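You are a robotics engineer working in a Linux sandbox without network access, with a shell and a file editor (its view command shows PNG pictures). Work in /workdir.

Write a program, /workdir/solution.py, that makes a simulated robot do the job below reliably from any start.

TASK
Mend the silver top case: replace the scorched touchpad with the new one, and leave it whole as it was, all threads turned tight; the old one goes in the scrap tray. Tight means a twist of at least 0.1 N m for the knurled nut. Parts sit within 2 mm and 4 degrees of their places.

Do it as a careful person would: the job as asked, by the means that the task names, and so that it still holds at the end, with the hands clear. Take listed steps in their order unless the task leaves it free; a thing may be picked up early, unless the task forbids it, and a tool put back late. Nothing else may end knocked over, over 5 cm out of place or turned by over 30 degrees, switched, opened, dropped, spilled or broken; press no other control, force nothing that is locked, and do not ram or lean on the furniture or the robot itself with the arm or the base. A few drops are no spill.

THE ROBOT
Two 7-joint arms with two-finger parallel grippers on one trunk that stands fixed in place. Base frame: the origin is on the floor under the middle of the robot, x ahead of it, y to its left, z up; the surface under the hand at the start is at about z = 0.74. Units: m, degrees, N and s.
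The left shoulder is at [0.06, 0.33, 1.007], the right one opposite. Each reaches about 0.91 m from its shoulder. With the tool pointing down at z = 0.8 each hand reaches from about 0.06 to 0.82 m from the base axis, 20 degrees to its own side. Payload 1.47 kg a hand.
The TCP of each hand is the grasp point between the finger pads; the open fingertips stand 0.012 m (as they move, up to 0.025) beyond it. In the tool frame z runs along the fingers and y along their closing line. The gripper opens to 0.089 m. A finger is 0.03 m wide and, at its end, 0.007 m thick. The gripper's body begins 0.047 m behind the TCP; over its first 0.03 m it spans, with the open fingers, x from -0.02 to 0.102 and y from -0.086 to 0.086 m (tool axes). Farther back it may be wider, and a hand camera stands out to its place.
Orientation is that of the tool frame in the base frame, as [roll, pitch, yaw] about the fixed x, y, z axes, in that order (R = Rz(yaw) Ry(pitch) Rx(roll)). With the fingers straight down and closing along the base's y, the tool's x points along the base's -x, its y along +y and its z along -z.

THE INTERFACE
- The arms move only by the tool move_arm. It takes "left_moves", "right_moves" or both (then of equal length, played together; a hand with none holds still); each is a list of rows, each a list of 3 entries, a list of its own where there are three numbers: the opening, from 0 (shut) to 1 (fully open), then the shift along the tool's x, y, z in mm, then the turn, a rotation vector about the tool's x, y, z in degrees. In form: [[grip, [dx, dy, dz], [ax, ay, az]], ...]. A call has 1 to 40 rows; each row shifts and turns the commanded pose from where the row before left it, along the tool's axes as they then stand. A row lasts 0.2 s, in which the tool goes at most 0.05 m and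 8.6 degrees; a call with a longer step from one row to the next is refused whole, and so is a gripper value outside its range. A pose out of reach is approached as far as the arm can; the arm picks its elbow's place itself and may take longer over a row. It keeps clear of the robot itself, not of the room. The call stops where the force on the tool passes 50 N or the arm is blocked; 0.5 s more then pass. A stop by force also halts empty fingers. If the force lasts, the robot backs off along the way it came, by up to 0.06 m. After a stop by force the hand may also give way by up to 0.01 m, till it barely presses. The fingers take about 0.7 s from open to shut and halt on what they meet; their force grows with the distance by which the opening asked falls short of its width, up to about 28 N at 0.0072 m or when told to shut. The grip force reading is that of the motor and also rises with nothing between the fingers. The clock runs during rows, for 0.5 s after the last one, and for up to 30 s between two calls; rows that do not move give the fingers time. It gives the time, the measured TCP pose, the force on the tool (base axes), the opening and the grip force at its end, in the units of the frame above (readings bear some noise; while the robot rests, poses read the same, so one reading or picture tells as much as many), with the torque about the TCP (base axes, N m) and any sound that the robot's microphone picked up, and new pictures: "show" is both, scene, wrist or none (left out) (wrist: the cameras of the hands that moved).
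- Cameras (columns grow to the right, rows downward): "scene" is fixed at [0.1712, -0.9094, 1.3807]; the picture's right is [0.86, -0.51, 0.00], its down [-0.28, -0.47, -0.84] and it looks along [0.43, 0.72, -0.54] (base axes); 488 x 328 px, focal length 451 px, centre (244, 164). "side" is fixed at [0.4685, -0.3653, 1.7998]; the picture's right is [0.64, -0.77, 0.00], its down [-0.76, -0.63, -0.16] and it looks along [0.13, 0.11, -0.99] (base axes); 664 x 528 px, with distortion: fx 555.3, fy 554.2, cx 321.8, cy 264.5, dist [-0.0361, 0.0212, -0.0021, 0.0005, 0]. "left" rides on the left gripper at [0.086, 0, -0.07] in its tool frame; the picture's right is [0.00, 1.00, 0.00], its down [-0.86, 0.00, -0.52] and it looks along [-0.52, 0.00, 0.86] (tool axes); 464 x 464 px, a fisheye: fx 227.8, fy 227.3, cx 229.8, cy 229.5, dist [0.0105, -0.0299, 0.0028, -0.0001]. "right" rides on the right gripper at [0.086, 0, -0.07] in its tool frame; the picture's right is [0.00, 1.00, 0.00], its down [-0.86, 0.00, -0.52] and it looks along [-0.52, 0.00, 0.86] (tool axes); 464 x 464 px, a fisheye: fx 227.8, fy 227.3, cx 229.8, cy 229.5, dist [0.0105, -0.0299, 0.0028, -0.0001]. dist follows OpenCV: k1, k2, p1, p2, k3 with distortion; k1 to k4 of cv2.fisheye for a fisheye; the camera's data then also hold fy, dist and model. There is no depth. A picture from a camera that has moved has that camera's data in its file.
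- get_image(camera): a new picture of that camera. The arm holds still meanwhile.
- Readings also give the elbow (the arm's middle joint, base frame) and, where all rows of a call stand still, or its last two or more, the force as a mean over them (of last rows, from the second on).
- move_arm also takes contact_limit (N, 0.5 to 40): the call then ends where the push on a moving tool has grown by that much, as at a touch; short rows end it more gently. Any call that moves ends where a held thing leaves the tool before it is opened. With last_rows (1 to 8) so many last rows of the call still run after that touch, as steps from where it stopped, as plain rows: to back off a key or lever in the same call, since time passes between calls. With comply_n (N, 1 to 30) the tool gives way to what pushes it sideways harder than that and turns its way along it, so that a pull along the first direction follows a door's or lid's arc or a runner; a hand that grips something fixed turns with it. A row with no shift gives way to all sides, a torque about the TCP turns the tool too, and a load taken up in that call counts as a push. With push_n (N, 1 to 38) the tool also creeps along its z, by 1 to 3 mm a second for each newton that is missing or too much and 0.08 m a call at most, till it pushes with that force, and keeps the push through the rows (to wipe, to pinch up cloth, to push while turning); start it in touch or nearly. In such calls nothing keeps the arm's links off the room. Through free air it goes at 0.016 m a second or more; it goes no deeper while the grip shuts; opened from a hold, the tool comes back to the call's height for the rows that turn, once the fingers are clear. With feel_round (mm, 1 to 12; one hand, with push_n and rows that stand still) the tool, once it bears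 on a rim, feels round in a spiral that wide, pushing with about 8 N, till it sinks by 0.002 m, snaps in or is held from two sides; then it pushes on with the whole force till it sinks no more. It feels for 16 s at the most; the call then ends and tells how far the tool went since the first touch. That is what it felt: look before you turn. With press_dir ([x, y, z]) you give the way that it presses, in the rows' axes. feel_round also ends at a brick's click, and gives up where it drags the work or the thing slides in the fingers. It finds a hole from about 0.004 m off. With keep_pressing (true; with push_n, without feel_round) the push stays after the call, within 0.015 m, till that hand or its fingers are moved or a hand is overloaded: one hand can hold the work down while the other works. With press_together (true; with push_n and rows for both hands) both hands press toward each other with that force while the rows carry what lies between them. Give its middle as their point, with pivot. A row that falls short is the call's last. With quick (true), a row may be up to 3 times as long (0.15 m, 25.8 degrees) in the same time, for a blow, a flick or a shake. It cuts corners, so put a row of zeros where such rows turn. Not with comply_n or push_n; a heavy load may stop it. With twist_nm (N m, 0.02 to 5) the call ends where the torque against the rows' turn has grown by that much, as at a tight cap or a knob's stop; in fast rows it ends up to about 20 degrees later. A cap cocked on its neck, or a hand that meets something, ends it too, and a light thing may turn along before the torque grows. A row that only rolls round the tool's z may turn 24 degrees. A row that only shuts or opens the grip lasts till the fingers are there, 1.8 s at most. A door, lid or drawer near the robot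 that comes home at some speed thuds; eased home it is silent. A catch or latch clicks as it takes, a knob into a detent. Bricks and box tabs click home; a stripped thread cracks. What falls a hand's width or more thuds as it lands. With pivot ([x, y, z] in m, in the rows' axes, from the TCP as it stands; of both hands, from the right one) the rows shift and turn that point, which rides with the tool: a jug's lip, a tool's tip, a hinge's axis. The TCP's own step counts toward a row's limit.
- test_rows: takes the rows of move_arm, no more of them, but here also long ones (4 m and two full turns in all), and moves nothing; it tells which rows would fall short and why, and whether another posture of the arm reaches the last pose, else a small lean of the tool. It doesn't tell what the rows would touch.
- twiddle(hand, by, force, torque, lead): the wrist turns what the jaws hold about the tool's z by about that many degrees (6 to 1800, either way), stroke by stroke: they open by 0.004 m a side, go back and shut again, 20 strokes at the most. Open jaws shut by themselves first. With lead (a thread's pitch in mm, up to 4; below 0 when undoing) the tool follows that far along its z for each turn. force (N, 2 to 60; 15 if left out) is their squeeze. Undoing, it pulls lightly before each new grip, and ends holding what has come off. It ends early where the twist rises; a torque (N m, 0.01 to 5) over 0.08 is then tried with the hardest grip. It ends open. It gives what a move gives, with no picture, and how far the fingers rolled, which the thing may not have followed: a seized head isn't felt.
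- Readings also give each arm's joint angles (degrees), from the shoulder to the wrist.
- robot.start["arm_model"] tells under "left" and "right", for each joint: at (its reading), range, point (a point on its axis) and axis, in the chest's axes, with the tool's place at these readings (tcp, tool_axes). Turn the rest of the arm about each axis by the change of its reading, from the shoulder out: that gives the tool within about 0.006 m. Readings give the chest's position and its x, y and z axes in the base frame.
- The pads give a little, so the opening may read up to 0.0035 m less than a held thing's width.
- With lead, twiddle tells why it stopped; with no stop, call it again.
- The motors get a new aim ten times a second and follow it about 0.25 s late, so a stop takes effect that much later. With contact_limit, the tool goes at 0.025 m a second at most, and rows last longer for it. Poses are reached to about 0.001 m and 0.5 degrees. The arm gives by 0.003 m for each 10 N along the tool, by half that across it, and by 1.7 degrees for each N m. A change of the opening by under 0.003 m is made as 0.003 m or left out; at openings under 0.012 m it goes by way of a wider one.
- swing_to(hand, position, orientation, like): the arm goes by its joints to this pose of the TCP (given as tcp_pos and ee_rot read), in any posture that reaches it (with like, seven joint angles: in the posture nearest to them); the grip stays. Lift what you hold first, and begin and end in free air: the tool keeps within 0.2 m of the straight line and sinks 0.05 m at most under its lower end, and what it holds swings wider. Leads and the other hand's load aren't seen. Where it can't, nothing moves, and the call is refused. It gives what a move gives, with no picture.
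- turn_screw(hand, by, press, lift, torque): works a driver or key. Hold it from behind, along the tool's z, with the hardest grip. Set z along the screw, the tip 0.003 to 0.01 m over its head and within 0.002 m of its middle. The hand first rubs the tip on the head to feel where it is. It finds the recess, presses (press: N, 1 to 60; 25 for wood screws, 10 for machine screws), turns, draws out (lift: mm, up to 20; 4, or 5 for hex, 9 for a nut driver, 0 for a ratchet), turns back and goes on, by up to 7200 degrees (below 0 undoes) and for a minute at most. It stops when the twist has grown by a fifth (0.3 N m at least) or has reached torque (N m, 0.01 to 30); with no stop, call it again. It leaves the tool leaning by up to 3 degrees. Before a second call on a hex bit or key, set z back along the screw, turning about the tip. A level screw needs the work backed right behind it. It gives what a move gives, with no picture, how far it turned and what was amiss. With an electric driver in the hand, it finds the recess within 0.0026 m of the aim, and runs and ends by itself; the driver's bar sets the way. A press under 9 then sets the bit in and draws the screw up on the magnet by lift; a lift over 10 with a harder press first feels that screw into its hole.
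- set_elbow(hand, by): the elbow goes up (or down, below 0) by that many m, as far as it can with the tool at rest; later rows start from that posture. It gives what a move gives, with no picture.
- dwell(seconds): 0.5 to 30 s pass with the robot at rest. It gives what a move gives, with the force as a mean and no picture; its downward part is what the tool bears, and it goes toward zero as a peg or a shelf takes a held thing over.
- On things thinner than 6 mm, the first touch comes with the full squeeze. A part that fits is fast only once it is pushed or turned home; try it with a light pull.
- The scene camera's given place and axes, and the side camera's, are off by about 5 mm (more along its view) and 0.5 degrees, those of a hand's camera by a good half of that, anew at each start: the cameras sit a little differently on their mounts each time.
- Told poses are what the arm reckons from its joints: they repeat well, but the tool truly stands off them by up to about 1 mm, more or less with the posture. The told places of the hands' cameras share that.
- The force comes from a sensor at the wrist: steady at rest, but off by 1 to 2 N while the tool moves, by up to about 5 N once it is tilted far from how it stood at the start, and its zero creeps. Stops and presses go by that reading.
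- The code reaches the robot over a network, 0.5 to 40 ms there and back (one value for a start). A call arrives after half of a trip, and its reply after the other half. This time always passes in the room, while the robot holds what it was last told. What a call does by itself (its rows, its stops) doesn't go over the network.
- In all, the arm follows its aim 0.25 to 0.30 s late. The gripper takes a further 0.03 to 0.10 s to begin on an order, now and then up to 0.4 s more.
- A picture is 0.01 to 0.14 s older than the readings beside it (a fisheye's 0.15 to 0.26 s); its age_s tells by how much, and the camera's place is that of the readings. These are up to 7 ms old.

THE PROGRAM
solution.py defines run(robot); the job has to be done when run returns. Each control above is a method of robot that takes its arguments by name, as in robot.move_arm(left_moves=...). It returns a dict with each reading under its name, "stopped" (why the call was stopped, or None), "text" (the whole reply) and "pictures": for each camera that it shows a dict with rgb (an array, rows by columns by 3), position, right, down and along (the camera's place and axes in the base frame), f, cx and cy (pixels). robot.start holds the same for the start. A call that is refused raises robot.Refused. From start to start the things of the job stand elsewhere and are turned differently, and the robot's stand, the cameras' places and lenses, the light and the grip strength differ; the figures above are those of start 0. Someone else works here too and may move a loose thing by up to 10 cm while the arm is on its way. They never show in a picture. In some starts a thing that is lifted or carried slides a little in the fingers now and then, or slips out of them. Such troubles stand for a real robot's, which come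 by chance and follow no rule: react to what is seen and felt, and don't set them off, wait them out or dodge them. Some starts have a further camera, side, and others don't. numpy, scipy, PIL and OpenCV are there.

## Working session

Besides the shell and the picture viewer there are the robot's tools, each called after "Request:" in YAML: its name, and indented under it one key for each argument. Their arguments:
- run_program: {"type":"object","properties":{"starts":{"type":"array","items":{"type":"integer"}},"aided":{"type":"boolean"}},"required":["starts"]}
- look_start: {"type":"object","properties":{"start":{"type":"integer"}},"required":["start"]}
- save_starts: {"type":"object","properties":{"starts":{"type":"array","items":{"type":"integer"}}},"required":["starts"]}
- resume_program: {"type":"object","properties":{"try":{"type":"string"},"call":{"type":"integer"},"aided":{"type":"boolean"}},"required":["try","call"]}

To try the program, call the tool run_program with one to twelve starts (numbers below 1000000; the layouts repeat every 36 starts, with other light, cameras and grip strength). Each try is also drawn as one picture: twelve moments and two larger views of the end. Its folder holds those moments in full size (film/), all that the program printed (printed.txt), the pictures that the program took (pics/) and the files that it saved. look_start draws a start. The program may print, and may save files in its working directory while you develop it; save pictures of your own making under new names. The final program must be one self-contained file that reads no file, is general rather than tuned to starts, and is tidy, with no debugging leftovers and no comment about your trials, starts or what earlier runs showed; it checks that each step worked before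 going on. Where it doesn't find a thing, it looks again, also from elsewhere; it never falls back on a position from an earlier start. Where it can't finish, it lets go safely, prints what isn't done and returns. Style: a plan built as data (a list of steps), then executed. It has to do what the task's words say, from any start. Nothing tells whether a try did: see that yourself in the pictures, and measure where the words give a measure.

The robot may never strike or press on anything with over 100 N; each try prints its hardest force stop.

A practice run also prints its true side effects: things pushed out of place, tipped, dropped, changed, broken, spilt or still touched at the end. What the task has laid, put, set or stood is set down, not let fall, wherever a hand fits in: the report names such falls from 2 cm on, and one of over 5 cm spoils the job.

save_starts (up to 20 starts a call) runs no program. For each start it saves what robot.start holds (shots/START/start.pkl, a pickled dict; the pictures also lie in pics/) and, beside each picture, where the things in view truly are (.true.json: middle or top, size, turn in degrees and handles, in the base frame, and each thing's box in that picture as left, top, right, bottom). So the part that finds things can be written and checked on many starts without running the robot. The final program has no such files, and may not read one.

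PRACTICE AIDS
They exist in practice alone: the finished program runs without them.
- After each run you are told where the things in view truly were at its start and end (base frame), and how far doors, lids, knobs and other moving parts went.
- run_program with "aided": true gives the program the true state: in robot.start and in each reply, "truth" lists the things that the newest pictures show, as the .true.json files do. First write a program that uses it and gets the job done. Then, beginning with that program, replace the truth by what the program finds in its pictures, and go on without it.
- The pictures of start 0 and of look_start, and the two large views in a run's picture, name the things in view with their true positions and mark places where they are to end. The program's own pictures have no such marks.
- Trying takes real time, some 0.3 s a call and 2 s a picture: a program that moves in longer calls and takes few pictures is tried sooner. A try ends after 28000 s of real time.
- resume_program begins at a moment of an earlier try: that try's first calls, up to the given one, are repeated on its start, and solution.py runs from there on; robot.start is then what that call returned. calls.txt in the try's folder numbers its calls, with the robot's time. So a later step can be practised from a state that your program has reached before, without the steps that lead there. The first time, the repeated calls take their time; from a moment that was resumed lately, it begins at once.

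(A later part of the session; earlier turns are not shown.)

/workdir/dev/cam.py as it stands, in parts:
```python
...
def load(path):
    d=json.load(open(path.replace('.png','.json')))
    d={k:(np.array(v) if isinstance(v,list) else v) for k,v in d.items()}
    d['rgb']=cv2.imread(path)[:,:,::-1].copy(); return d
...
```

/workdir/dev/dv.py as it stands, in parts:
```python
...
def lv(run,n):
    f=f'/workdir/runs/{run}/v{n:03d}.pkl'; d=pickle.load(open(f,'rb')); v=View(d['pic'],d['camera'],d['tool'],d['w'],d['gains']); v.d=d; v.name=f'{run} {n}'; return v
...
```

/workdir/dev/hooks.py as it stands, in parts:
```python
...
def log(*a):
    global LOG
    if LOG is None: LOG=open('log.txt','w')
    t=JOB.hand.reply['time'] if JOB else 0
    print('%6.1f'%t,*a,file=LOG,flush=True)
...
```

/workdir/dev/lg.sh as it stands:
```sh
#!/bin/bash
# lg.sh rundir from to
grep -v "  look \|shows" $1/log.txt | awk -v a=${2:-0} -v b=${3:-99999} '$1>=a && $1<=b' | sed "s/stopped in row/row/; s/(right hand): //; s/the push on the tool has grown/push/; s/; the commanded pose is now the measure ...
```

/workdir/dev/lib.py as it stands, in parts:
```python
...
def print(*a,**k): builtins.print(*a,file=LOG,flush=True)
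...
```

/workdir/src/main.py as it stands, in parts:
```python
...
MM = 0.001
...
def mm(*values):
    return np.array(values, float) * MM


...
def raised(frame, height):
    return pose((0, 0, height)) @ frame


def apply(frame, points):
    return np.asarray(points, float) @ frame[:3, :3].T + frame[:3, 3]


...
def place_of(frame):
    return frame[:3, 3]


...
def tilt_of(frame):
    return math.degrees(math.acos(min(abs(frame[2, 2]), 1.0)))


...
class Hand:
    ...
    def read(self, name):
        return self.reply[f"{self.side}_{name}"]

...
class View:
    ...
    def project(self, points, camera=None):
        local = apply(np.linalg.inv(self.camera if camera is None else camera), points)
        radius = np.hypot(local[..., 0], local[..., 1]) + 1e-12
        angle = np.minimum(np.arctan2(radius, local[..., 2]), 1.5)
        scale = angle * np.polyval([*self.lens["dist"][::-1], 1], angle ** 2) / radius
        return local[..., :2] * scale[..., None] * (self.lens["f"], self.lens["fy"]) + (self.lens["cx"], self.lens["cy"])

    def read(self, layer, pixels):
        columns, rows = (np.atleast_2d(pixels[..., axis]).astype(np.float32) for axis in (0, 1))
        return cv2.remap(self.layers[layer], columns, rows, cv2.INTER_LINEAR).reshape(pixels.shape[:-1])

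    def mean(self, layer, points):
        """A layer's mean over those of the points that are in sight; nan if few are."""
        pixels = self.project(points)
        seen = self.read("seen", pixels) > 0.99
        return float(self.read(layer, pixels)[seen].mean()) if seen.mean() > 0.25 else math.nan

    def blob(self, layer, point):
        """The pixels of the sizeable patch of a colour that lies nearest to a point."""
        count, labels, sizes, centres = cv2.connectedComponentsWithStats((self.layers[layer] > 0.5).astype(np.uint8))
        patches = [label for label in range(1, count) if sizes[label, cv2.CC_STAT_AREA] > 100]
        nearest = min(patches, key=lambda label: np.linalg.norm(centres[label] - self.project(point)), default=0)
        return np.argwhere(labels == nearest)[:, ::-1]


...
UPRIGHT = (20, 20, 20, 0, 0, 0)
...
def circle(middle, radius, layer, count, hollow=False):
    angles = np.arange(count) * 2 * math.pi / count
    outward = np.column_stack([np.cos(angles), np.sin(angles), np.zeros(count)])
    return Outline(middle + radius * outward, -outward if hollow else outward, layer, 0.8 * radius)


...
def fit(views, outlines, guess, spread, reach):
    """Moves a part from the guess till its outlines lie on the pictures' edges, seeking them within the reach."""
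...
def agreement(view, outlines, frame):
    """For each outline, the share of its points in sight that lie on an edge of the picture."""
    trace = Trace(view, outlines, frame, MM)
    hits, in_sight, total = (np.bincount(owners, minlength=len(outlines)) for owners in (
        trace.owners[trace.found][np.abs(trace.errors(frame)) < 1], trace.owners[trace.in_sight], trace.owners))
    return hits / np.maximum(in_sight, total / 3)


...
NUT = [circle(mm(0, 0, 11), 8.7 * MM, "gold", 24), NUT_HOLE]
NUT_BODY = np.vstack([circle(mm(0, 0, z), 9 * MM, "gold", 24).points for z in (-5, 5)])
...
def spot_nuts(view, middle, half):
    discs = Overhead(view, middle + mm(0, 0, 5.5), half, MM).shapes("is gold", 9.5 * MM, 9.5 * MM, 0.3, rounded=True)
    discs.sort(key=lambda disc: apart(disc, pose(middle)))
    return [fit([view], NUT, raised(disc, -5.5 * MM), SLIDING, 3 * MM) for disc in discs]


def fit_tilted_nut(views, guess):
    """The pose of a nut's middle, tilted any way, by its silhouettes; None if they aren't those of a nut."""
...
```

```bash
cd /workdir; dev/lg.sh runs/025_start107 320 372 | grep -v "drift"; cat > dev/nutpairs.py <<'E'
import sys; sys.path.insert(0,'/workdir/dev')
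from dv import *
import re, os
def pairs(runs):
    for run in runs:
        L=open(f'/workdir/runs/{run}/log.txt').read().split('\n'); looks=[]; seen=set()
        for l in L:
            m=re.search(r' look (\d+)',l)
            if m: looks.append(int(m.group(1)))
            m=re.search(r'FOUND (\w+ nut) \[([^\]]*)\]',l) or re.search(r"TROUBLE.*the (\w+ nut) isn't where()",l)
            if m and len(looks)>1:
                a,b=lv(run,looks[-2]),lv(run,looks[-1])
                tip=apply(b.tool,(0,0,0.06))
                T=[t for t in (b.d['truth'] or []) if 'centre' in t and 'nut' in t['name']]
                if not T: continue
                t=min(T,key=lambda t:np.linalg.norm(np.array(t['centre'])-tip))
                key=(tuple(t['centre']),t['tilt'])
                if key in seen: continue
                seen.add(key)
                yield run,looks[-1],a,b,t
E
cat > /tmp/a.py <<'E'
import sys; sys.path.insert(0,'/workdir/dev')
from nutpairs import *
runs=sorted(r for r in os.listdir('/workdir/runs') if r[:3] in ('018','019','020','023','025'))
bearings = circle(np.zeros(3), 1, "gold", 16).points
def sil(views,frame):
    middle=place_of(frame)
    ext=[(v.blob("is gold", middle) @ bearings[:, :2].T).max(0) + 0.9 for v in views]
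    return [np.abs((v.project(apply(frame,NUT_BODY))@bearings[:,:2].T).max(0)-e).mean().round(2) for v,e in zip(views,ext)]
for run,n,a,b,t in pairs(runs):
    c=np.array(t['centre'])
    g=spot_nuts(a,np.array([c[0],c[1],0.747]),0.05)
    if not g: print(run,n,'not spotted',t['tilt']); continue
    f1=fit([a],NUT,g[0],UPRIGHT,3*MM)
    f=fit([a,b],NUT,f1,UPRIGHT,3*MM)
    body=fit_tilted_nut([a,b],f1)
    print(run,n,'tilt',t['tilt'],'| one',agreement(a,NUT,f1).round(2),'both',agreement(a,NUT,f).round(2),agreement(b,NUT,f).round(2),'err',((place_of(f)+mm(0,0,5.5)-c)/MM).round(1),'sil',*sil([a,b],raised(f,5.5*MM)),'| body',None if body is None else (round(tilt_of(body)),((place_of(body)-c)/MM).round(1).tolist(),[float(x) for x in sil([a,b],body)]))
E
python /tmp/a.py
```

```text
 321.6 FOUND bracket [504.37 -251.98 750.62 0.27 -0.00 -0.13] in case [0.38 -1.00 4.15 0.27 -0.00 -0.16] [([0.505, -0.251, 0.756], -90.0, 0)] lean 0
 321.6 is_at bracket 87.82 [0.83 1.48 0.83 1.48]
 330.0 INJECT bracket [90.61 0.02 20.03 -0.40 -0.20 -0.23] w 0.0 [('touchpad bracket', [0.082, 0.003, 0.015], -81.0, 91, [0.75, 0.772])]
 330.0 TROUBLE take off the bracket injected
 332.2 STEP take off the bracket 1
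 337.2 FOUND bracket [556.73 -251.46 750.56 0.69 0.05 8.98] in case [52.74 -0.51 4.09 0.69 0.05 8.95] [([0.557, -0.25, 0.756], -81.0, 1)] lean 0
 337.2 is_at bracket 46.15 [0.24 1.94 0.24 1.94]
 346.5 mv 17 {cl 2.0} F [-0.5 0.4 1.1] T [0.08, -0.05, 0.03] w 0.0218 z 0.7785 j7 -68.5 row 6 the force on the tool changed by as much as was asked; the commanded pose now lies on the row's line, as far along a
 347.4 STEP take off the bracket 2
 353.1 FOUND bracket [592.00 -250.16 749.83 0.48 0.00 0.17] in case [88.01 0.77 3.36 0.48 0.00 0.14] [([0.592, -0.249, 0.755], -90.0, 0)] lean 0
 353.1 is_at bracket 0.77 [-0.22 0.95 -0.22 0.95]
 353.1 STEP put the scorched touchpad in the scrap tray 0
 358.2 FOUND scorched touchpad [520.52 -251.57 746.01 0.10 -0.83 0.26] in case [16.53 -0.61 -0.46 0.10 -0.83 0.23] [([0.521, -0.25, 0.753], -90.0, 0)] lean 0
 361.3 tray [641.85 61.08 739.46 0.00 0.00 0.00]
 361.3 in tray [[-150.0, -363.0, 6.0], [-151.0, -263.0, 6.0], [-92.0, -363.0, 7.0], [-93.0, -263.0, 7.0]]
 367.6 FOUND scorched touchpad [520.44 -251.44 746.08 0.11 -0.63 0.39] in case [16.45 -0.47 -0.38 0.11 -0.63 0.36] [([0.521, -0.25, 0.753], -90.0, 0)] lean 0
018_start4 2 tilt 0 | one [1. 1.] both [1. 1.] [1. 1.] err [-0.1 -0.1  0. ] sil 0.92 0.79 | body (10, [-0.3, -0.4, 1.1], [0.49, 0.24])
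018_start4 4 tilt 37 | one [1.   0.17] both [0.88 0.25] [0.62 0.  ] err [ 0.   0.6 -3. ] sil 1.06 1.95 | body (31, [-0.4, -0.3, -1.8], [0.64, 0.62])
018_start4 6 tilt 0 | one [1. 1.] both [1. 1.] [0.83 1.  ] err [ 0.   0.1 -0. ] sil 0.96 0.86 | body (10, [-0.3, -0.0, 1.1], [0.46, 0.4])
018_start4 10 tilt 37 | one [1.   0.33] both [0.83 0.33] [0.62 0.  ] err [-0.2  0.6 -3.1] sil 1.45 2.22 | body (35, [-0.5, -0.9, -1.6], [0.53, 0.44])
018_start4 12 tilt 36 | one [1.   0.42] both [1.   0.33] [0.25 0.42] err [0.3 1.  3.3] sil 0.87 2.14 | body (35, [-0.1, -0.8, -1.8], [0.45, 0.54])
018_start4 16 tilt 0 | one [1. 1.] both [1. 1.] [0.96 1.  ] err [-0.1  0.6  0.1] sil 0.81 0.72 | body (9, [-0.4, 0.5, 1.3], [0.27, 0.22])
018_start4 20 tilt 90 | one [0.92 0.42] both [0.83 0.42] [0.58 0.17] err [ -0.   -3.  -14.1] sil 1.53 5.69 | body (87, [-0.5, 0.3, -0.2], [0.46, 0.49])
018_start4 22 tilt 90 | one [0.62 0.25] both [0.62 0.25] [0.   0.42] err [ -0.4  -5.3 -33. ] sil 2.64 13.05 | body (88, [-0.5, 0.2, -0.3], [0.42, 0.4])
018_start4 24 tilt 90 | one [0.92 0.25] both [0.83 0.58] [0.12 0.  ] err [ -0.9  -7.3 -39.5] sil 2.96 14.41 | body (89, [-0.0, -0.2, -0.8], [0.36, 0.44])
018_start4 26 tilt 90 | one [0.96 0.33] both [0.71 0.25] [0.08 0.25] err [ -0.1  -7.  -37. ] sil 2.87 14.13 | body (88, [-0.2, -0.4, -0.4], [0.48, 0.47])
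019_start4 2 tilt 90 | one [0.71 0.25] both [0.58 0.17] [0.54 0.5 ] err [ -0.1  -1.9 -14.8] sil 1.81 6.64 | body (87, [-0.2, -0.2, -0.9], [0.39, 0.43])
019_start4 4 tilt 180 | one [1. 1.] both [1. 1.] [0.88 1.  ] err [-0.1  0.2  0. ] sil 0.93 0.72 | body (10, [-0.3, -0.3, 0.7], [0.42, 0.22])
019_start4 10 tilt 180 | one [1. 1.] both [1. 1.] [0.79 1.  ] err [ 0.3  0.6 -0.4] sil 0.67 0.8 | body (7, [-0.1, 0.1, 0.0], [0.32, 0.34])
019_start4 14 tilt 180 | one [1. 1.] both [1. 1.] [0.75 1.  ] err [ 0.2 -0.3 -0.9] sil 0.64 0.9 | body (1, [-0.1, -0.7, -0.1], [0.22, 0.24])
020_start100 12 tilt 0 | one [1. 1.] both [1. 1.] [0.79 1.  ] err [0.7 0.7 0.4] sil 0.49 0.57 | body (4, [0.4, 0.3, 0.4], [0.31, 0.45])
020_start100 14 tilt 0 | one [1. 1.] both [1. 1.] [0.88 1.  ] err [1.  0.  0.8] sil 0.86 0.58 | body (8, [0.9, -0.2, 1.7], [0.52, 0.29])
020_start100 16 tilt 0 | one [1. 1.] both [1. 1.] [1. 1.] err [0.4 0.1 0. ] sil 0.42 0.66 | body (1, [0.3, -0.1, -0.3], [0.28, 0.69])
020_start100 18 tilt 0 | one [1. 1.] both [1. 1.] [1. 1.] err [ 0.7 -0.   0.7] sil 1.1 0.75 | body (9, [0.6, -0.2, 2.1], [0.54, 0.47])
020_start100 59 tilt 0 | one [1. 1.] both [1. 1.] [0.92 1.  ] err [0.3 0.1 0.6] sil 0.91 0.63 | body (10, [0.2, -0.1, 1.5], [0.41, 0.3])
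020_start100 65 tilt 0 | one [1. 1.] both [1. 1.] [0.75 1.  ] err [0.4 0.1 0.2] sil 0.69 0.48 | body (4, [0.3, -0.5, -0.1], [0.35, 0.5])
020_start100 67 tilt 0 | one [1. 1.] both [1. 1.] [1. 1.] err [0.1 0.4 1.1] sil 0.91 0.76 | body (7, [0.1, 0.4, 2.5], [0.52, 0.59])
020_start100 73 tilt 0 | one [1. 1.] both [1. 1.] [1. 1.] err [ 0.9 -0.1  0.4] sil 0.64 0.42 | body (2, [0.9, -0.5, 0.5], [0.33, 0.31])
020_start100 77 tilt 0 | one [1. 1.] both [1. 1.] [0.75 1.  ] err [ 0.3 -0.2 -0.4] sil 0.57 0.64 | body (6, [0.2, -0.5, -0.0], [0.27, 0.5])
020_start100 81 tilt 0 | one [1. 1.] both [1. 1.] [1. 1.] err [ 0.9 -0.1 -0.2] sil 0.61 0.6 | body (4, [0.7, -0.5, -0.2], [0.33, 0.59])
020_start101 9 tilt 0 | one [1. 1.] both [1. 1.] [0.71 1.  ] err [ 0.7  1.9 -0.1] sil 0.51 0.72 | body (3, [0.5, 1.6, -0.0], [0.37, 0.71])
020_start101 11 tilt 0 | one [1. 1.] both [1. 1.] [0.92 1.  ] err [0.8 1.5 0. ] sil 0.92 0.72 | body (9, [0.7, 1.3, 1.0], [0.46, 0.34])
020_start101 13 tilt 0 | one [1. 1.] both [1. 1.] [1. 1.] err [-0.1  1.3 -0.5] sil 0.6 0.59 | body (3, [-0.3, 1.0, -0.4], [0.43, 0.42])
020_start101 15 tilt 0 | one [1. 1.] both [1. 1.] [1. 1.] err [0.1 1.3 0.4] sil 0.96 0.72 | body (8, [0.1, 1.3, 1.7], [0.5, 0.43])
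020_start101 69 tilt 0 | one [1. 1.] both [1. 1.] [0.71 1.  ] err [ 1.2  2.1 -0.3] sil 0.61 0.74 | body (4, [1.0, 1.8, -0.3], [0.43, 0.76])
020_start101 71 tilt 0 | one [1. 1.] both [1. 1.] [1. 1.] err [-0.2  2.1  0.4] sil 0.94 0.72 | body (8, [-0.2, 2.0, 1.6], [0.48, 0.42])
020_start101 75 tilt 0 | one [1. 1.] both [1. 1.] [1. 1.] err [-0.2  1.8 -0.5] sil 0.67 0.42 | body (2, [-0.2, 1.5, -0.5], [0.39, 0.36])
020_start101 77 tilt 0 | one [1. 1.] both [1. 1.] [0.71 1.  ] err [ 0.1  1.9 -0.5] sil 0.64 0.71 | body (5, [0.1, 1.6, -0.3], [0.4, 0.71])
020_start101 81 tilt 0 | one [1. 1.] both [1. 1.] [1. 1.] err [0.2 2.5 0.2] sil 0.63 0.56 | body (3, [0.1, 2.3, 0.2], [0.54, 0.52])
020_start101 83 tilt 0 | one [1. 1.] both [1. 1.] [1. 1.] err [-0.   1.4 -0.8] sil 0.53 0.59 | body (3, [-0.1, 1.2, -0.2], [0.28, 0.42])
020_start102 9 tilt 0 | one [1. 1.] both [1. 1.] [0.83 0.92] err [-0.5 -0.6 -0.4] sil 0.53 0.53 | body (4, [-0.5, -0.8, 0.2], [0.32, 0.36])
020_start102 11 tilt 0 | one [1. 1.] both [1. 1.] [1. 1.] err [-0.4 -1.   0.2] sil 0.96 0.55 | body (10, [-0.5, -1.1, 1.1], [0.49, 0.38])
020_start102 13 tilt 0 | one [1. 1.] both [1. 1.] [1. 1.] err [-0.4 -0.5  0.6] sil 0.55 0.59 | body (1, [-0.5, -0.7, 1.4], [0.34, 0.24])
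020_start102 15 tilt 0 | one [1. 1.] both [1. 1.] [1. 1.] err [-0.  -0.6  1.3] sil 0.88 0.73 | body (7, [-0.1, -0.7, 2.6], [0.47, 0.39])
020_start102 61 tilt 0 | one [1. 1.] both [1. 1.] [1.   0.92] err [-0.8 -1.2  0.1] sil 0.98 0.76 | body (10, [-1.0, -1.5, 1.0], [0.5, 0.4])
020_start102 67 tilt 0 | one [1. 1.] both [1. 1.] [0.88 0.83] err [-0.7 -1.   0. ] sil 0.62 0.52 | body (4, [-0.8, -1.2, 0.6], [0.42, 0.48])
020_start102 69 tilt 0 | one [1. 1.] both [1. 1.] [1. 1.] err [-0.3 -0.7  1. ] sil 0.95 0.8 | body (9, [-0.3, -0.8, 2.3], [0.45, 0.44])
020_start102 75 tilt 0 | one [1. 1.] both [1. 1.] [1. 1.] err [-0.8 -0.6  0.2] sil 0.67 0.53 | body (6, [-0.9, -0.9, 0.5], [0.41, 0.47])
020_start102 77 tilt 0 | one [1. 1.] both [1. 1.] [0.83 1.  ] err [-0.9 -0.4  0.3] sil 0.62 0.47 | body (5, [-1.0, -0.6, 0.9], [0.37, 0.31])
020_start102 83 tilt 0 | one [1. 1.] both [1. 1.] [1. 1.] err [-0.3 -0.5 -0.3] sil 0.51 0.5 | body (2, [-0.4, -0.6, 0.4], [0.39, 0.24])
020_start103 9 tilt 0 | one [1. 1.] both [1. 1.] [0.75 1.  ] err [ 0.3  0.4 -0.9] sil 0.53 0.65 | body (1, [0.3, 0.2, -0.5], [0.33, 0.49])
020_start103 11 tilt 0 | one [1. 1.] both [1. 1.] [0.92 1.  ] err [0.4 0.1 0.2] sil 0.92 0.63 | body (9, [0.3, -0.2, 1.1], [0.46, 0.33])
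020_start103 13 tilt 0 | one [1. 1.] both [1. 1.] [1. 1.] err [ 0.8  0.3 -0.1] sil 0.46 0.37 | body (2, [0.7, 0.1, 0.0], [0.27, 0.29])
020_start103 15 tilt 0 | one [1. 1.] both [1. 1.] [1. 1.] err [-0.2  0.5 -0.1] sil 0.99 0.7 | body (9, [-0.2, 0.4, 1.1], [0.53, 0.43])
020_start103 62 tilt 0 | one [1. 1.] both [1. 1.] [0.79 1.  ] err [-0.1  0.7 -0.2] sil 0.93 0.65 | body (9, [-0.2, 0.5, 0.7], [0.47, 0.33])
020_start103 67 tilt 0 | one [1. 1.] both [1. 1.] [0.75 1.  ] err [-0.1  0.4 -0.2] sil 0.52 0.41 | body (2, [-0.1, 0.1, -0.0], [0.32, 0.35])
020_start103 74 tilt 0 | one [1. 1.] both [1. 1.] [1. 1.] err [ 0.7  0.7 -0.2] sil 0.5 0.61 | body (0, [0.6, 0.4, -0.2], [0.33, 0.5])
020_start103 76 tilt 0 | one [1. 1.] both [1. 1.] [0.75 1.  ] err [-0.2  0.4 -0.1] sil 0.76 0.51 | body (11, [-0.4, -0.2, -0.5], [0.35, 0.46])
020_start103 78 tilt 0 | one [1. 1.] both [1. 1.] [0.83 1.  ] err [ 0.8  0.7 -0.6] sil 0.42 0.76 | body (3, [0.6, 0.6, 0.3], [0.31, 0.36])
020_start103 82 tilt 0 | one [1. 1.] both [1. 1.] [1. 1.] err [-0.2  1.1 -0.4] sil 0.48 0.53 | body (1, [-0.4, 0.9, 0.1], [0.34, 0.28])
023_start4 2 tilt 0 | one [1. 1.] both [1. 1.] [0.96 1.  ] err [0.1 0.2 0.3] sil 0.89 0.78 | body (9, [-0.2, -0.2, 1.1], [0.44, 0.27])
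023_start4 4 tilt 90 | one [0.92 0.25] both [0.83 0.25] [0.   0.42] err [ -2.5  -3.7 -29.9] sil 2.33 13.03 | body (88, [-0.6, -0.2, 0.0], [0.42, 0.45])
023_start4 6 tilt 180 | one [1. 1.] both [1. 1.] [0.96 1.  ] err [-0.3  0.1 -0. ] sil 0.94 0.81 | body (11, [-0.6, -0.1, 1.1], [0.38, 0.41])
023_start4 14 tilt 180 | one [1. 1.] both [1. 1.] [0.83 1.  ] err [-0.5 -0.2 -0.8] sil 0.73 0.55 | body (1, [-0.6, -0.8, -0.6], [0.22, 0.29])
023_start4 16 tilt 90 | one [0.62 0.  ] both [0.58 0.08] [0.71 0.5 ] err [ 0.2  0.8 -9.8] sil 2.27 6.35 | body (88, [0.4, -0.2, -0.3], [0.36, 0.46])
023_start4 18 tilt 0 | one [1. 1.] both [1. 1.] [0.96 1.  ] err [0.5 0.4 0.2] sil 0.81 0.8 | body (9, [0.2, 0.1, 1.4], [0.31, 0.22])
023_start4 24 tilt 0 | one [1. 1.] both [1. 1.] [0.83 1.  ] err [-0.5 -0.1 -0.1] sil 0.72 0.54 | body (3, [-0.7, -0.6, 0.2], [0.26, 0.27])
023_start4 26 tilt 0 | one [1. 1.] both [1. 1.] [1. 1.] err [-0.2  0.1  1. ] sil 0.89 0.85 | body (7, [-0.4, -0.1, 2.3], [0.45, 0.36])
023_start4 28 tilt 90 | one [0.75 0.25] both [0.79 0.25] [0.   0.42] err [ -1.8  -5.8 -34.2] sil 2.66 13.09 | body (88, [-0.1, -0.3, -0.4], [0.25, 0.26])
023_start4 30 tilt 180 | one [1. 1.] both [1. 1.] [1. 1.] err [-0.5  0.4  0.4] sil 1.01 0.77 | body (8, [-0.6, 0.1, 1.6], [0.54, 0.39])
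023_start4 38 tilt 180 | one [1. 1.] both [1. 1.] [1. 1.] err [-0.3  0.3 -0.3] sil 0.62 0.54 | body (0, [-0.6, -0.2, -0.3], [0.24, 0.25])
023_start4 41 tilt 90 | one [0.71 0.33] both [0.67 0.42] [0.04 0.33] err [  1.3   2.5 -21.6] sil 2.25 13.8 | body (89, [-0.1, 0.4, 0.4], [0.41, 0.34])
023_start4 43 tilt 0 | one [1. 1.] both [1. 1.] [1. 1.] err [-0.1  0.5  0.3] sil 0.92 0.91 | body (6, [-0.3, 0.3, 1.7], [0.57, 0.48])
023_start4 47 tilt 0 | one [1. 1.] both [1. 1.] [1. 1.] err [ 0.4 -0.4 -0.1] sil 0.54 0.56 | body (6, [-0.0, -0.8, 0.0], [0.27, 0.3])
025_start104 11 tilt 0 | one [1. 1.] both [1. 1.] [0.71 1.  ] err [0.5 0.5 0.1] sil 0.52 0.86 | body (4, [0.2, 0.2, 0.4], [0.31, 0.78])
025_start104 13 tilt 0 | one [1. 1.] both [1. 1.] [1.   0.92] err [0.6 0.6 0.2] sil 0.88 0.82 | body (9, [0.6, 0.5, 1.6], [0.44, 0.41])
025_start104 15 tilt 0 | one [1. 1.] both [1. 1.] [1. 1.] err [-0.1  0.9  0.1] sil 0.5 0.47 | body (4, [-0.2, 0.8, 0.5], [0.29, 0.43])
025_start104 17 tilt 36 | one [1.   0.58] both [0.83 1.  ] [0.58 0.75] err [ 0.4  2.9 -0. ] sil 1.98 1.88 | body (48, [0.3, 0.6, 0.6], [0.48, 0.34])
025_start105 9 tilt 0 | one [1. 1.] both [1. 1.] [0.92 1.  ] err [ 0.2 -1.7 -0.1] sil 0.46 0.89 | body (2, [0.1, -1.9, 0.6], [0.27, 0.59])
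025_start105 11 tilt 0 | one [1. 1.] both [1. 1.] [1. 1.] err [ 0.2 -1.3  0.7] sil 0.89 0.83 | body (9, [0.1, -1.5, 2.0], [0.49, 0.2])
025_start105 13 tilt 0 | one [1. 1.] both [1. 1.] [1. 1.] err [ 0.9 -1.1  0. ] sil 0.55 0.92 | body (3, [0.7, -1.4, -0.3], [0.41, 0.88])
025_start105 15 tilt 0 | one [1. 1.] both [1. 1.] [1. 1.] err [ 0.9 -1.3  1.4] sil 1.06 0.9 | body (10, [0.9, -1.5, 2.8], [0.48, 0.4])
025_start105 103 tilt 0 | one [1. 1.] both [1. 1.] [0.88 1.  ] err [ 0.7 -1.3  0.8] sil 1.15 0.92 | body (54, [0.6, -1.5, 2.4], [0.36, 0.45])
025_start105 108 tilt 0 | one [1. 1.] both [1. 1.] [0.83 1.  ] err [ 0.7 -1.7  0. ] sil 0.67 0.63 | body (1, [0.5, -2.2, -0.2], [0.36, 0.58])
025_start105 110 tilt 0 | one [1. 1.] both [1. 1.] [1. 1.] err [ 0.9 -1.3  1.8] sil 1.05 0.94 | body (9, [0.8, -1.3, 3.6], [0.46, 0.35])
025_start105 114 tilt 0 | one [1. 1.] both [1. 1.] [1. 1.] err [ 0.5 -1.3  1.6] sil 1.02 1.08 | body (13, [0.3, -1.6, 3.0], [0.44, 0.36])
025_start105 116 tilt 0 | one [1. 1.] both [1. 1.] [1. 1.] err [ 1.1 -1.6  1.4] sil 1.37 1.12 | body (15, [1.2, -1.4, 3.8], [0.49, 0.85])
025_start105 118 tilt 0 | one [1. 1.] both [1. 1.] [1. 1.] err [ 0.6 -0.9  2. ] sil 1.03 0.87 | body (10, [0.5, -1.1, 3.3], [0.48, 0.33])
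025_start105 124 tilt 0 | one [1. 1.] both [1. 1.] [1. 1.] err [ 0.4 -0.9  0.7] sil 0.56 0.53 | body (1, [0.4, -1.2, 1.1], [0.27, 0.29])
025_start106 9 tilt 0 | one [1. 1.] both [1. 1.] [0.71 1.  ] err [ 0.2  0.9 -0.4] sil 0.57 0.64 | body (4, [0.1, 0.7, 0.1], [0.33, 0.57])
025_start106 11 tilt 0 | one [1. 1.] both [1. 1.] [0.88 0.83] err [ 0.2  0.6 -0.1] sil 1.11 0.66 | body (11, [0.0, 0.6, 1.0], [0.6, 0.49])
025_start106 13 tilt 0 | one [1. 1.] both [1.   0.92] [1.   0.92] err [-0.   0.8  0. ] sil 0.99 0.69 | body (8, [-0.2, 0.7, 1.0], [0.5, 0.46])
025_start106 15 tilt 0 | one [1. 1.] both [1. 1.] [1.   0.92] err [-0.3  0.5 -0.2] sil 0.56 0.59 | body (2, [-0.4, 0.4, 0.2], [0.4, 0.54])
025_start106 17 tilt 0 | one [1. 1.] both [1. 1.] [1. 1.] err [0.  0.4 0.4] sil 1.0 0.76 | body (8, [-0.1, 0.3, 1.4], [0.59, 0.65])
025_start106 79 tilt 0 | one [1.   0.92] both [1.   0.92] [0.88 1.  ] err [-0.2  0.4 -0.6] sil 0.51 0.6 | body (6, [-0.4, 0.7, 0.8], [0.29, 0.44])
025_start106 81 tilt 0 | one [1. 1.] both [1. 1.] [1. 1.] err [0.1 0.7 0.9] sil 0.94 0.67 | body (7, [0.0, 0.4, 1.9], [0.59, 0.52])
025_start106 83 tilt 0 | one [1. 1.] both [1. 1.] [1. 1.] err [0.  0.8 0.4] sil 0.83 0.68 | body (13, [-0.2, 1.2, 2.2], [0.44, 0.58])
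025_start106 87 tilt 0 | one [1. 1.] both [1. 1.] [1. 1.] err [-0.3  0.6  0.3] sil 1.16 0.64 | body (14, [-0.5, 0.8, 2.0], [0.61, 0.57])
025_start106 89 tilt 0 | one [1. 1.] both [1. 1.] [1. 1.] err [0.5 0.3 0.6] sil 1.02 0.83 | body (8, [0.5, 0.3, 2.0], [0.57, 0.64])
025_start106 95 tilt 0 | one [1.   0.92] both [1.   0.92] [1. 1.] err [-0.3  0.5  0.2] sil 0.64 0.6 | body (5, [-0.3, 0.2, 0.4], [0.38, 0.64])
025_start107 10 tilt 0 | one [1. 1.] both [1. 1.] [0.88 0.75] err [-0.  -0.9 -1.6] sil 0.49 1.08 | body (6, [-0.3, -0.9, -0.2], [0.31, 0.53])
025_start107 12 tilt 90 | one [0.83 0.33] both [0.83 0.25] [0.04 0.25] err [  1.5  -8.4 -37.1] sil 2.79 13.09 | body (90, [-0.1, -1.3, -0.9], [0.63, 0.85])
025_start107 14 tilt 0 | one [1. 1.] both [1. 1.] [0.88 1.  ] err [-0.7 -1.1 -0.5] sil 1.24 0.88 | body (54, [-0.8, -1.3, 0.7], [0.39, 0.5])
025_start107 16 tilt 0 | one [1. 1.] both [1. 1.] [1. 1.] err [ 0.  -1.7 -1.5] sil 0.52 0.79 | body (2, [-0.1, -1.8, -0.3], [0.36, 0.33])
025_start107 18 tilt 90 | one [0.58 0.25] both [0.62 0.25] [0.67 0.33] err [-0.1 -0.9 -6.8] sil 1.99 4.46 | body (85, [-0.3, -2.0, -0.6], [0.33, 0.26])
025_start107 20 tilt 90 | one [1.  0.5] both [0.88 0.33] [0.   0.42] err [ -1.1  -7.6 -35.4] sil 2.77 12.7 | body (85, [0.2, -1.8, -0.7], [0.26, 0.35])
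025_start107 22 tilt 0 | one [1. 1.] both [1. 1.] [1. 1.] err [ 0.1 -1.4  0.4] sil 0.98 0.98 | body (64, [0.0, -1.6, 2.0], [0.45, 0.57])
025_start107 100 tilt 0 | one [1. 1.] both [1. 1.] [0.83 1.  ] err [-0.6 -1.5 -0.5] sil 0.52 0.53 | body (4, [-0.6, -1.8, -0.3], [0.27, 0.38])
025_start107 102 tilt 0 | one [1. 1.] both [1. 1.] [1. 1.] err [ 0.2 -0.7  0.5] sil 1.03 1.1 | body (7, [0.2, -0.6, 2.7], [0.52, 0.42])
025_start107 104 tilt 0 | one [1. 1.] both [1. 1.] [1. 1.] err [-0.3 -1.2 -0.4] sil 0.9 0.74 | body (2, [-0.6, -1.6, 0.2], [0.52, 0.6])
025_start107 106 tilt 21 | one [1. 1.] both [1. 1.] [0.88 1.  ] err [-0.4  0.9  1.1] sil 1.55 1.78 | body (41, [-0.5, -0.8, 1.8], [0.43, 0.53])
025_start107 108 tilt 0 | one [1. 1.] both [1. 1.] [1. 1.] err [-0.2 -1.2  0.1] sil 1.05 0.94 | body (9, [-0.2, -1.3, 1.9], [0.53, 0.41])
025_start107 112 tilt 0 | one [1. 1.] both [1. 1.] [1. 1.] err [-0.4 -1.7 -0.8] sil 0.54 0.54 | body (0, [-0.4, -1.9, -0.2], [0.39, 0.41])
```

```bash
cd /workdir; for r in runs/02[05]_*; do grep -H "left the tool" $r/joints.txt $r/log.txt 2>/dev/null | cut -c1-330; done; awk '$1>405 && $1<450' runs/025_start105/joints.txt | cut -c1-200;  dev/lg.sh runs/025_start105 410 480 | grep FOUND
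```

```text
runs/020_start103/log.txt: 343.0         mv 15 {} F [-0.6 -0.2  0.2] T [0.01, -0.09, -0.01] w 0.0 z 0.7943 j7 -91.8 stopped in row 14 (right hand): the held thing left the tool; the commanded pose is now the measured one
runs/025_start105/joints.txt: 442.9 4 [0.6996, 0.0043, 0.8064] [176.3, -1.7, 89.8] [17.7, 62.7, 21.6, 50.5, -21.3, 65.7, -54.0] stopped in row 4 (right hand): the held thing left the tool; the commanded pose is now the measured one
runs/025_start105/log.txt: 442.9         mv 4 {} F [0.6 0.1 0.6] T [-0.06, 0.08, 0.0] w 0.0 z 0.8064 j7 -54.0 stopped in row 4 (right hand): the held thing left the tool; the commanded pose is now the measured one
runs/025_start106/joints.txt: 392.0 8 [0.5512, -0.682, 0.7953] [180.0, -0.5, 6.5] [-32.1, 37.0, -4.3, 94.4, 4.0, 48.4, -44.7] stopped in row 8 (right hand): the held thing left the tool; the commanded pose is now the measured one
runs/025_start106/joints.txt: 525.2 2 [0.5045, -0.4931, 0.7915] [-179.8, 0.0, 89.9] [-35.9, 17.6, 15.7, 127.4, -8.1, 36.1, -104.2] stopped in row 2 (right hand): the held thing left the tool; the commanded pose is now the measured one
runs/025_start106/log.txt: 392.0         mv 8 {'contact_limit': 8} F [ 0.3  0.  -0.2] T [0.01, 0.04, -0.01] w 0.0 z 0.7953 j7 -44.7 stopped in row 8 (right hand): the held thing left the tool; the commanded pose is now the measured one
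runs/025_start106/log.txt: 525.2         mv 2 {} F [ 0.  -0.1 -0.4] T [0.03, 0.0, -0.01] w 0.0 z 0.7915 j7 -104.2 stopped in row 2 (right hand): the held thing left the tool; the commanded pose is now the measured one
 405.6 1 [0.6041, -0.1931, 0.8101] [176.2, -0.8, 91.3] [-10.9, 29.2, 27.2, 109.7, -19.7, 41.5, -63.9] 
 406.4 1 [0.604, -0.1937, 0.8103] [176.2, -0.8, 91.3] [-11.0, 29.2, 27.2, 109.8, -19.6, 41.5, -64.0] 
 408.3 1 [0.6045, -0.1934, 0.792] [176.5, -0.4, 91.3] [-9.8, 31.5, 26.0, 109.4, -21.2, 40.2, -62.8] 
 410.1 6 [0.6047, -0.1934, 0.7804] [176.6, -0.4, 91.3] [-9.3, 32.8, 25.3, 109.4, -22.0, 38.9, -62.3] 
 411.0 1 [0.6046, -0.1933, 0.7804] [176.2, -0.1, 91.3] [-9.0, 32.6, 25.0, 109.7, -22.4, 38.5, -61.8] 
 413.4 9 [0.6051, -0.1932, 0.8043] [176.2, -0.1, 91.3] [-9.9, 30.0, 26.3, 109.3, -20.7, 41.3, -63.1] 
 414.8 4 [0.7016, -0.1204, 0.8025] [179.6, 0.3, 90.3] [4.0, 53.7, 23.2, 67.6, -21.4, 62.4, -61.8] 
 416.0 1 [0.7013, -0.1205, 0.8022] [179.6, 0.3, 90.3] [4.0, 53.6, 23.2, 67.7, -21.4, 62.4, -61.8] 
 416.9 1 [0.701, -0.1211, 0.8327] [179.7, 0.1, 90.2] [3.8, 51.4, 23.8, 66.5, -20.4, 65.8, -62.4] 
 418.5 1 [0.7011, -0.1537, 0.8286] [179.8, 0.1, 90.2] [0.3, 49.4, 23.7, 70.8, -20.1, 63.6, -64.8] 
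 421.4 2 [0.6993, -0.1262, 0.8186] [179.3, -9.4, 89.8] [-3.7, 50.0, 28.1, 74.9, -14.8, 56.4, -67.1] 
 422.2 1 [0.6993, -0.1261, 0.8186] [179.2, -9.4, 89.8] [-3.7, 50.0, 28.1, 74.8, -14.8, 56.4, -67.1] 
 426.3 12 [0.6497, 0.0093, 0.9471] [179.9, -0.4, 0.0] [25.6, 48.3, 9.3, 49.9, -7.3, 81.9, 32.9] 
 431.0 11 [0.6993, -0.1543, 0.8404] [179.6, 0.0, 89.5] [-0.1, 48.0, 24.2, 71.4, -19.9, 64.3, -64.1] 
 434.0 2 [0.6995, -0.1259, 0.818] [179.1, -9.5, 89.7] [-3.9, 49.9, 28.3, 75.2, -15.0, 55.9, -66.8] 
 434.7 1 [0.6994, -0.1258, 0.818] [179.1, -9.5, 89.7] [-3.9, 49.9, 28.3, 75.2, -15.0, 55.9, -66.8] 
 436.6 1 [0.6997, -0.126, 0.8007] [179.0, -9.5, 89.7] [-3.7, 51.3, 27.8, 75.6, -15.4, 54.1, -66.9] 
 438.4 6 [0.6995, -0.1247, 0.7883] [179.1, -9.4, 89.7] [-3.3, 52.5, 27.4, 75.7, -15.7, 53.0, -66.7] 
 439.4 1 [0.6995, -0.1247, 0.7883] [179.1, -9.5, 89.7] [-3.4, 52.5, 27.5, 75.7, -15.7, 52.9, -66.7] 
 441.6 8 [0.6989, -0.1244, 0.8103] [179.1, -9.4, 89.7] [-3.6, 50.5, 28.0, 75.4, -15.1, 55.1, -66.7] 
 442.9 4 [0.6996, 0.0043, 0.8064] [176.3, -1.7, 89.8] [17.7, 62.7, 21.6, 50.5, -21.3, 65.7, -54.0] stopped in row 4 (right hand): the held thing left the tool; the commanded pose is now the measured o
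 444.1 1 [0.6994, 0.0048, 0.8061] [176.3, -1.8, 89.9] [17.7, 62.8, 21.7, 50.4, -21.3, 65.7, -54.2] 
 445.0 1 [0.6989, 0.0044, 0.8368] [176.3, -1.8, 89.9] [17.9, 60.8, 21.9, 49.0, -20.6, 69.0, -54.6] 
 445.8 1 [0.6998, -0.0283, 0.8294] [179.1, -0.5, 90.0] [15.3, 60.8, 21.9, 49.5, -19.9, 71.6, -57.4] 
 447.9 2 [0.6986, -0.0322, 0.818] [174.3, 10.9, 88.5] [22.0, 61.7, 15.4, 48.4, -27.0, 73.4, -51.1] 
 448.7 1 [0.6983, -0.0319, 0.8181] [174.4, 10.8, 88.6] [22.0, 61.7, 15.5, 48.5, -27.0, 73.3, -51.1] 
 423.2 FOUND scorched touchpad [688.88 -119.68 758.40 9.28 -0.66 -0.46] in case [133.86 182.26 10.47 9.28 -0.65 -0.32] [([0.688, -0.12, 0.763], -90.0, 8)] lean 0
 435.8 FOUND scorched touchpad [688.69 -119.59 758.63 9.35 -0.63 -0.48] in case [133.67 182.36 10.71 9.35 -0.61 -0.33] [([0.688, -0.12, 0.763], -90.0, 8)] lean 0
 449.8 FOUND scorched touchpad [688.82 -36.91 758.19 -14.18 0.80 -0.27] in case [133.58 265.03 10.27 -14.18 0.78 -0.12] [([0.688, -0.035, 0.762], -90.0, 14)] lean 0
 461.0 FOUND scorched touchpad [688.81 -37.35 757.65 -14.77 0.96 -0.18] in case [133.57 264.60 9.72 -14.77 0.94 -0.03] [([0.688, -0.035, 0.762], -90.0, 14)] lean 0
```

```bash
cd /workdir; cat > dev/moves.py <<'E'
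import sys,pickle,glob,re,numpy as np
for run in sys.argv[1:]:
    times={}
    for l in open(run+'/log.txt'):
        m=re.search(r'^ *([\d.]+) +look (\d+)',l)
        if m: times[int(m.group(2))]=float(m.group(1))
    last={}
    print('==',run)
    for f in sorted(glob.glob(run+'/v*.pkl')):
        d=pickle.load(open(f,'rb')); n=int(f[-7:-4])
        for t in d.get('truth') or []:
            if 'centre' not in t: continue
            k=t['name']; c=np.array(t['centre'])
            if 'nut' in k:
                L=last.setdefault('nuts',[])
                if len(L)<2 and all(np.linalg.norm(c-p[0])>0.1 for p in L): L.append((c,n)); continue
                i=int(np.argmin([np.linalg.norm(c-p[0]) for p in L])); p=L[i]; L[i]=(c,n)
            else:
                p=last.get(k); last[k]=(c,n)
            if p is not None and np.linalg.norm(c-p[0])>0.006:
                step=d.get('step','')
                handled=k.split()[-1] in step and (('touchpad' not in k.split()[-1]) or k.split()[0] in step)
                if not handled or d.get('in_hand') is None and 0: print('  ',k,p[0],'->',c,'between',times.get(p[1]),times.get(n),step)
E
python dev/moves.py runs/015_* runs/020_* runs/025_*; python - <<'E'
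import pickle,glob
for f in sorted(glob.glob('/workdir/runs/020_start103/v*.pkl'))[:36]:
    d=pickle.load(open(f,'rb')); print(f[-8:],d['step'][:30],d['tool'][:3,3].round(3),[t['centre'] for t in d['truth'] if t['name']=='new touchpad' and 'centre' in t])
E
```

```text
== runs/015_start2
== runs/015_start4
== runs/020_start100
== runs/020_start101
== runs/020_start102
== runs/020_start103
== runs/025_start104
== runs/025_start105
== runs/025_start106
== runs/025_start107
v001.pkl find the top case [ 0.525 -0.37   0.949] [[0.509, -0.568, 0.754]]
v002.pkl calibrate the camera [ 0.551 -0.329  0.803] [[0.509, -0.568, 0.754]]
v003.pkl calibrate the camera [ 0.521 -0.3    0.803] [[0.509, -0.568, 0.754]]
v004.pkl calibrate the camera [ 0.551 -0.27   0.803] [[0.509, -0.568, 0.754]]
v005.pkl calibrate the camera [ 0.476 -0.3    0.804] [[0.509, -0.568, 0.754]]
v006.pkl calibrate the camera [ 0.551 -0.36   0.803] [[0.509, -0.568, 0.754]]
v007.pkl calibrate the camera [ 0.55  -0.415  0.771] [[0.509, -0.568, 0.754]]
v008.pkl take off the right nut [ 0.554 -0.434  0.83 ] [[0.509, -0.568, 0.754]]
v009.pkl take off the right nut [ 0.554 -0.369  0.809] [[0.509, -0.568, 0.754]]
v010.pkl take off the right nut [ 0.555 -0.48   0.825] [[0.509, -0.568, 0.754]]
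v011.pkl take off the right nut [ 0.553 -0.415  0.806] [[0.509, -0.568, 0.754]]
v012.pkl take off the left nut [ 0.553 -0.294  0.831] [[0.509, -0.568, 0.754]]
v013.pkl take off the left nut [ 0.552 -0.23   0.811] [[0.509, -0.568, 0.754]]
v014.pkl take off the left nut [ 0.554 -0.249  0.826] [[0.509, -0.568, 0.754]]
v015.pkl take off the left nut [ 0.552 -0.185  0.807] [[0.509, -0.568, 0.754]]
v016.pkl take off the bracket [ 0.557 -0.348  0.829] [[0.509, -0.568, 0.754]]
v017.pkl take off the bracket [ 0.553 -0.33   0.809] [[0.509, -0.568, 0.754]]
v018.pkl take off the bracket [ 0.642 -0.347  0.83 ] [[0.509, -0.568, 0.754]]
v019.pkl take off the bracket [ 0.642 -0.327  0.808] [[0.509, -0.568, 0.754]]
v020.pkl put the scorched touchpad in t [ 0.581 -0.336  0.827] [[0.509, -0.568, 0.754]]
v021.pkl put the scorched touchpad in t [ 0.579 -0.302  0.807] [[0.509, -0.568, 0.754]]
v022.pkl put the scorched touchpad in t [ 0.649 -0.089  0.947] [[0.509, -0.568, 0.754]]
v023.pkl put the scorched touchpad in t [ 0.584 -0.336  0.828] [[0.509, -0.568, 0.754]]
v024.pkl put the scorched touchpad in t [ 0.58  -0.3    0.808] [[0.509, -0.568, 0.754]]
v025.pkl put the scorched touchpad in t [ 0.699 -0.022  0.827] [[0.509, -0.568, 0.754]]
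v026.pkl put the scorched touchpad in t [0.697 0.012 0.805] [[0.509, -0.568, 0.754]]
v027.pkl put the scorched touchpad in t [ 0.653 -0.102  0.947] [[0.509, -0.568, 0.754]]
v028.pkl fit the new touchpad [ 0.565 -0.622  0.946] [[0.509, -0.568, 0.754]]
v029.pkl fit the new touchpad [ 0.473 -0.566  0.828] [[0.444, -0.568, 0.746]]
v030.pkl fit the new touchpad [ 0.514 -0.58   0.947] [[0.444, -0.568, 0.746]]
v031.pkl fit the new touchpad [ 0.409 -0.561  0.82 ] [[0.444, -0.568, 0.746]]
v032.pkl fit the new touchpad [ 0.439 -0.578  0.801] [[0.444, -0.568, 0.746]]
v033.pkl fit the new touchpad [ 0.554 -0.456  0.803] [[0.444, -0.568, 0.746]]
v034.pkl fit the new touchpad [ 0.554 -0.316  0.802] [[0.444, -0.568, 0.746]]
v035.pkl fit the new touchpad [ 0.409 -0.56   0.821] [[0.444, -0.568, 0.746]]
v036.pkl fit the new touchpad [ 0.439 -0.578  0.801] [[0.444, -0.568, 0.746]]
```

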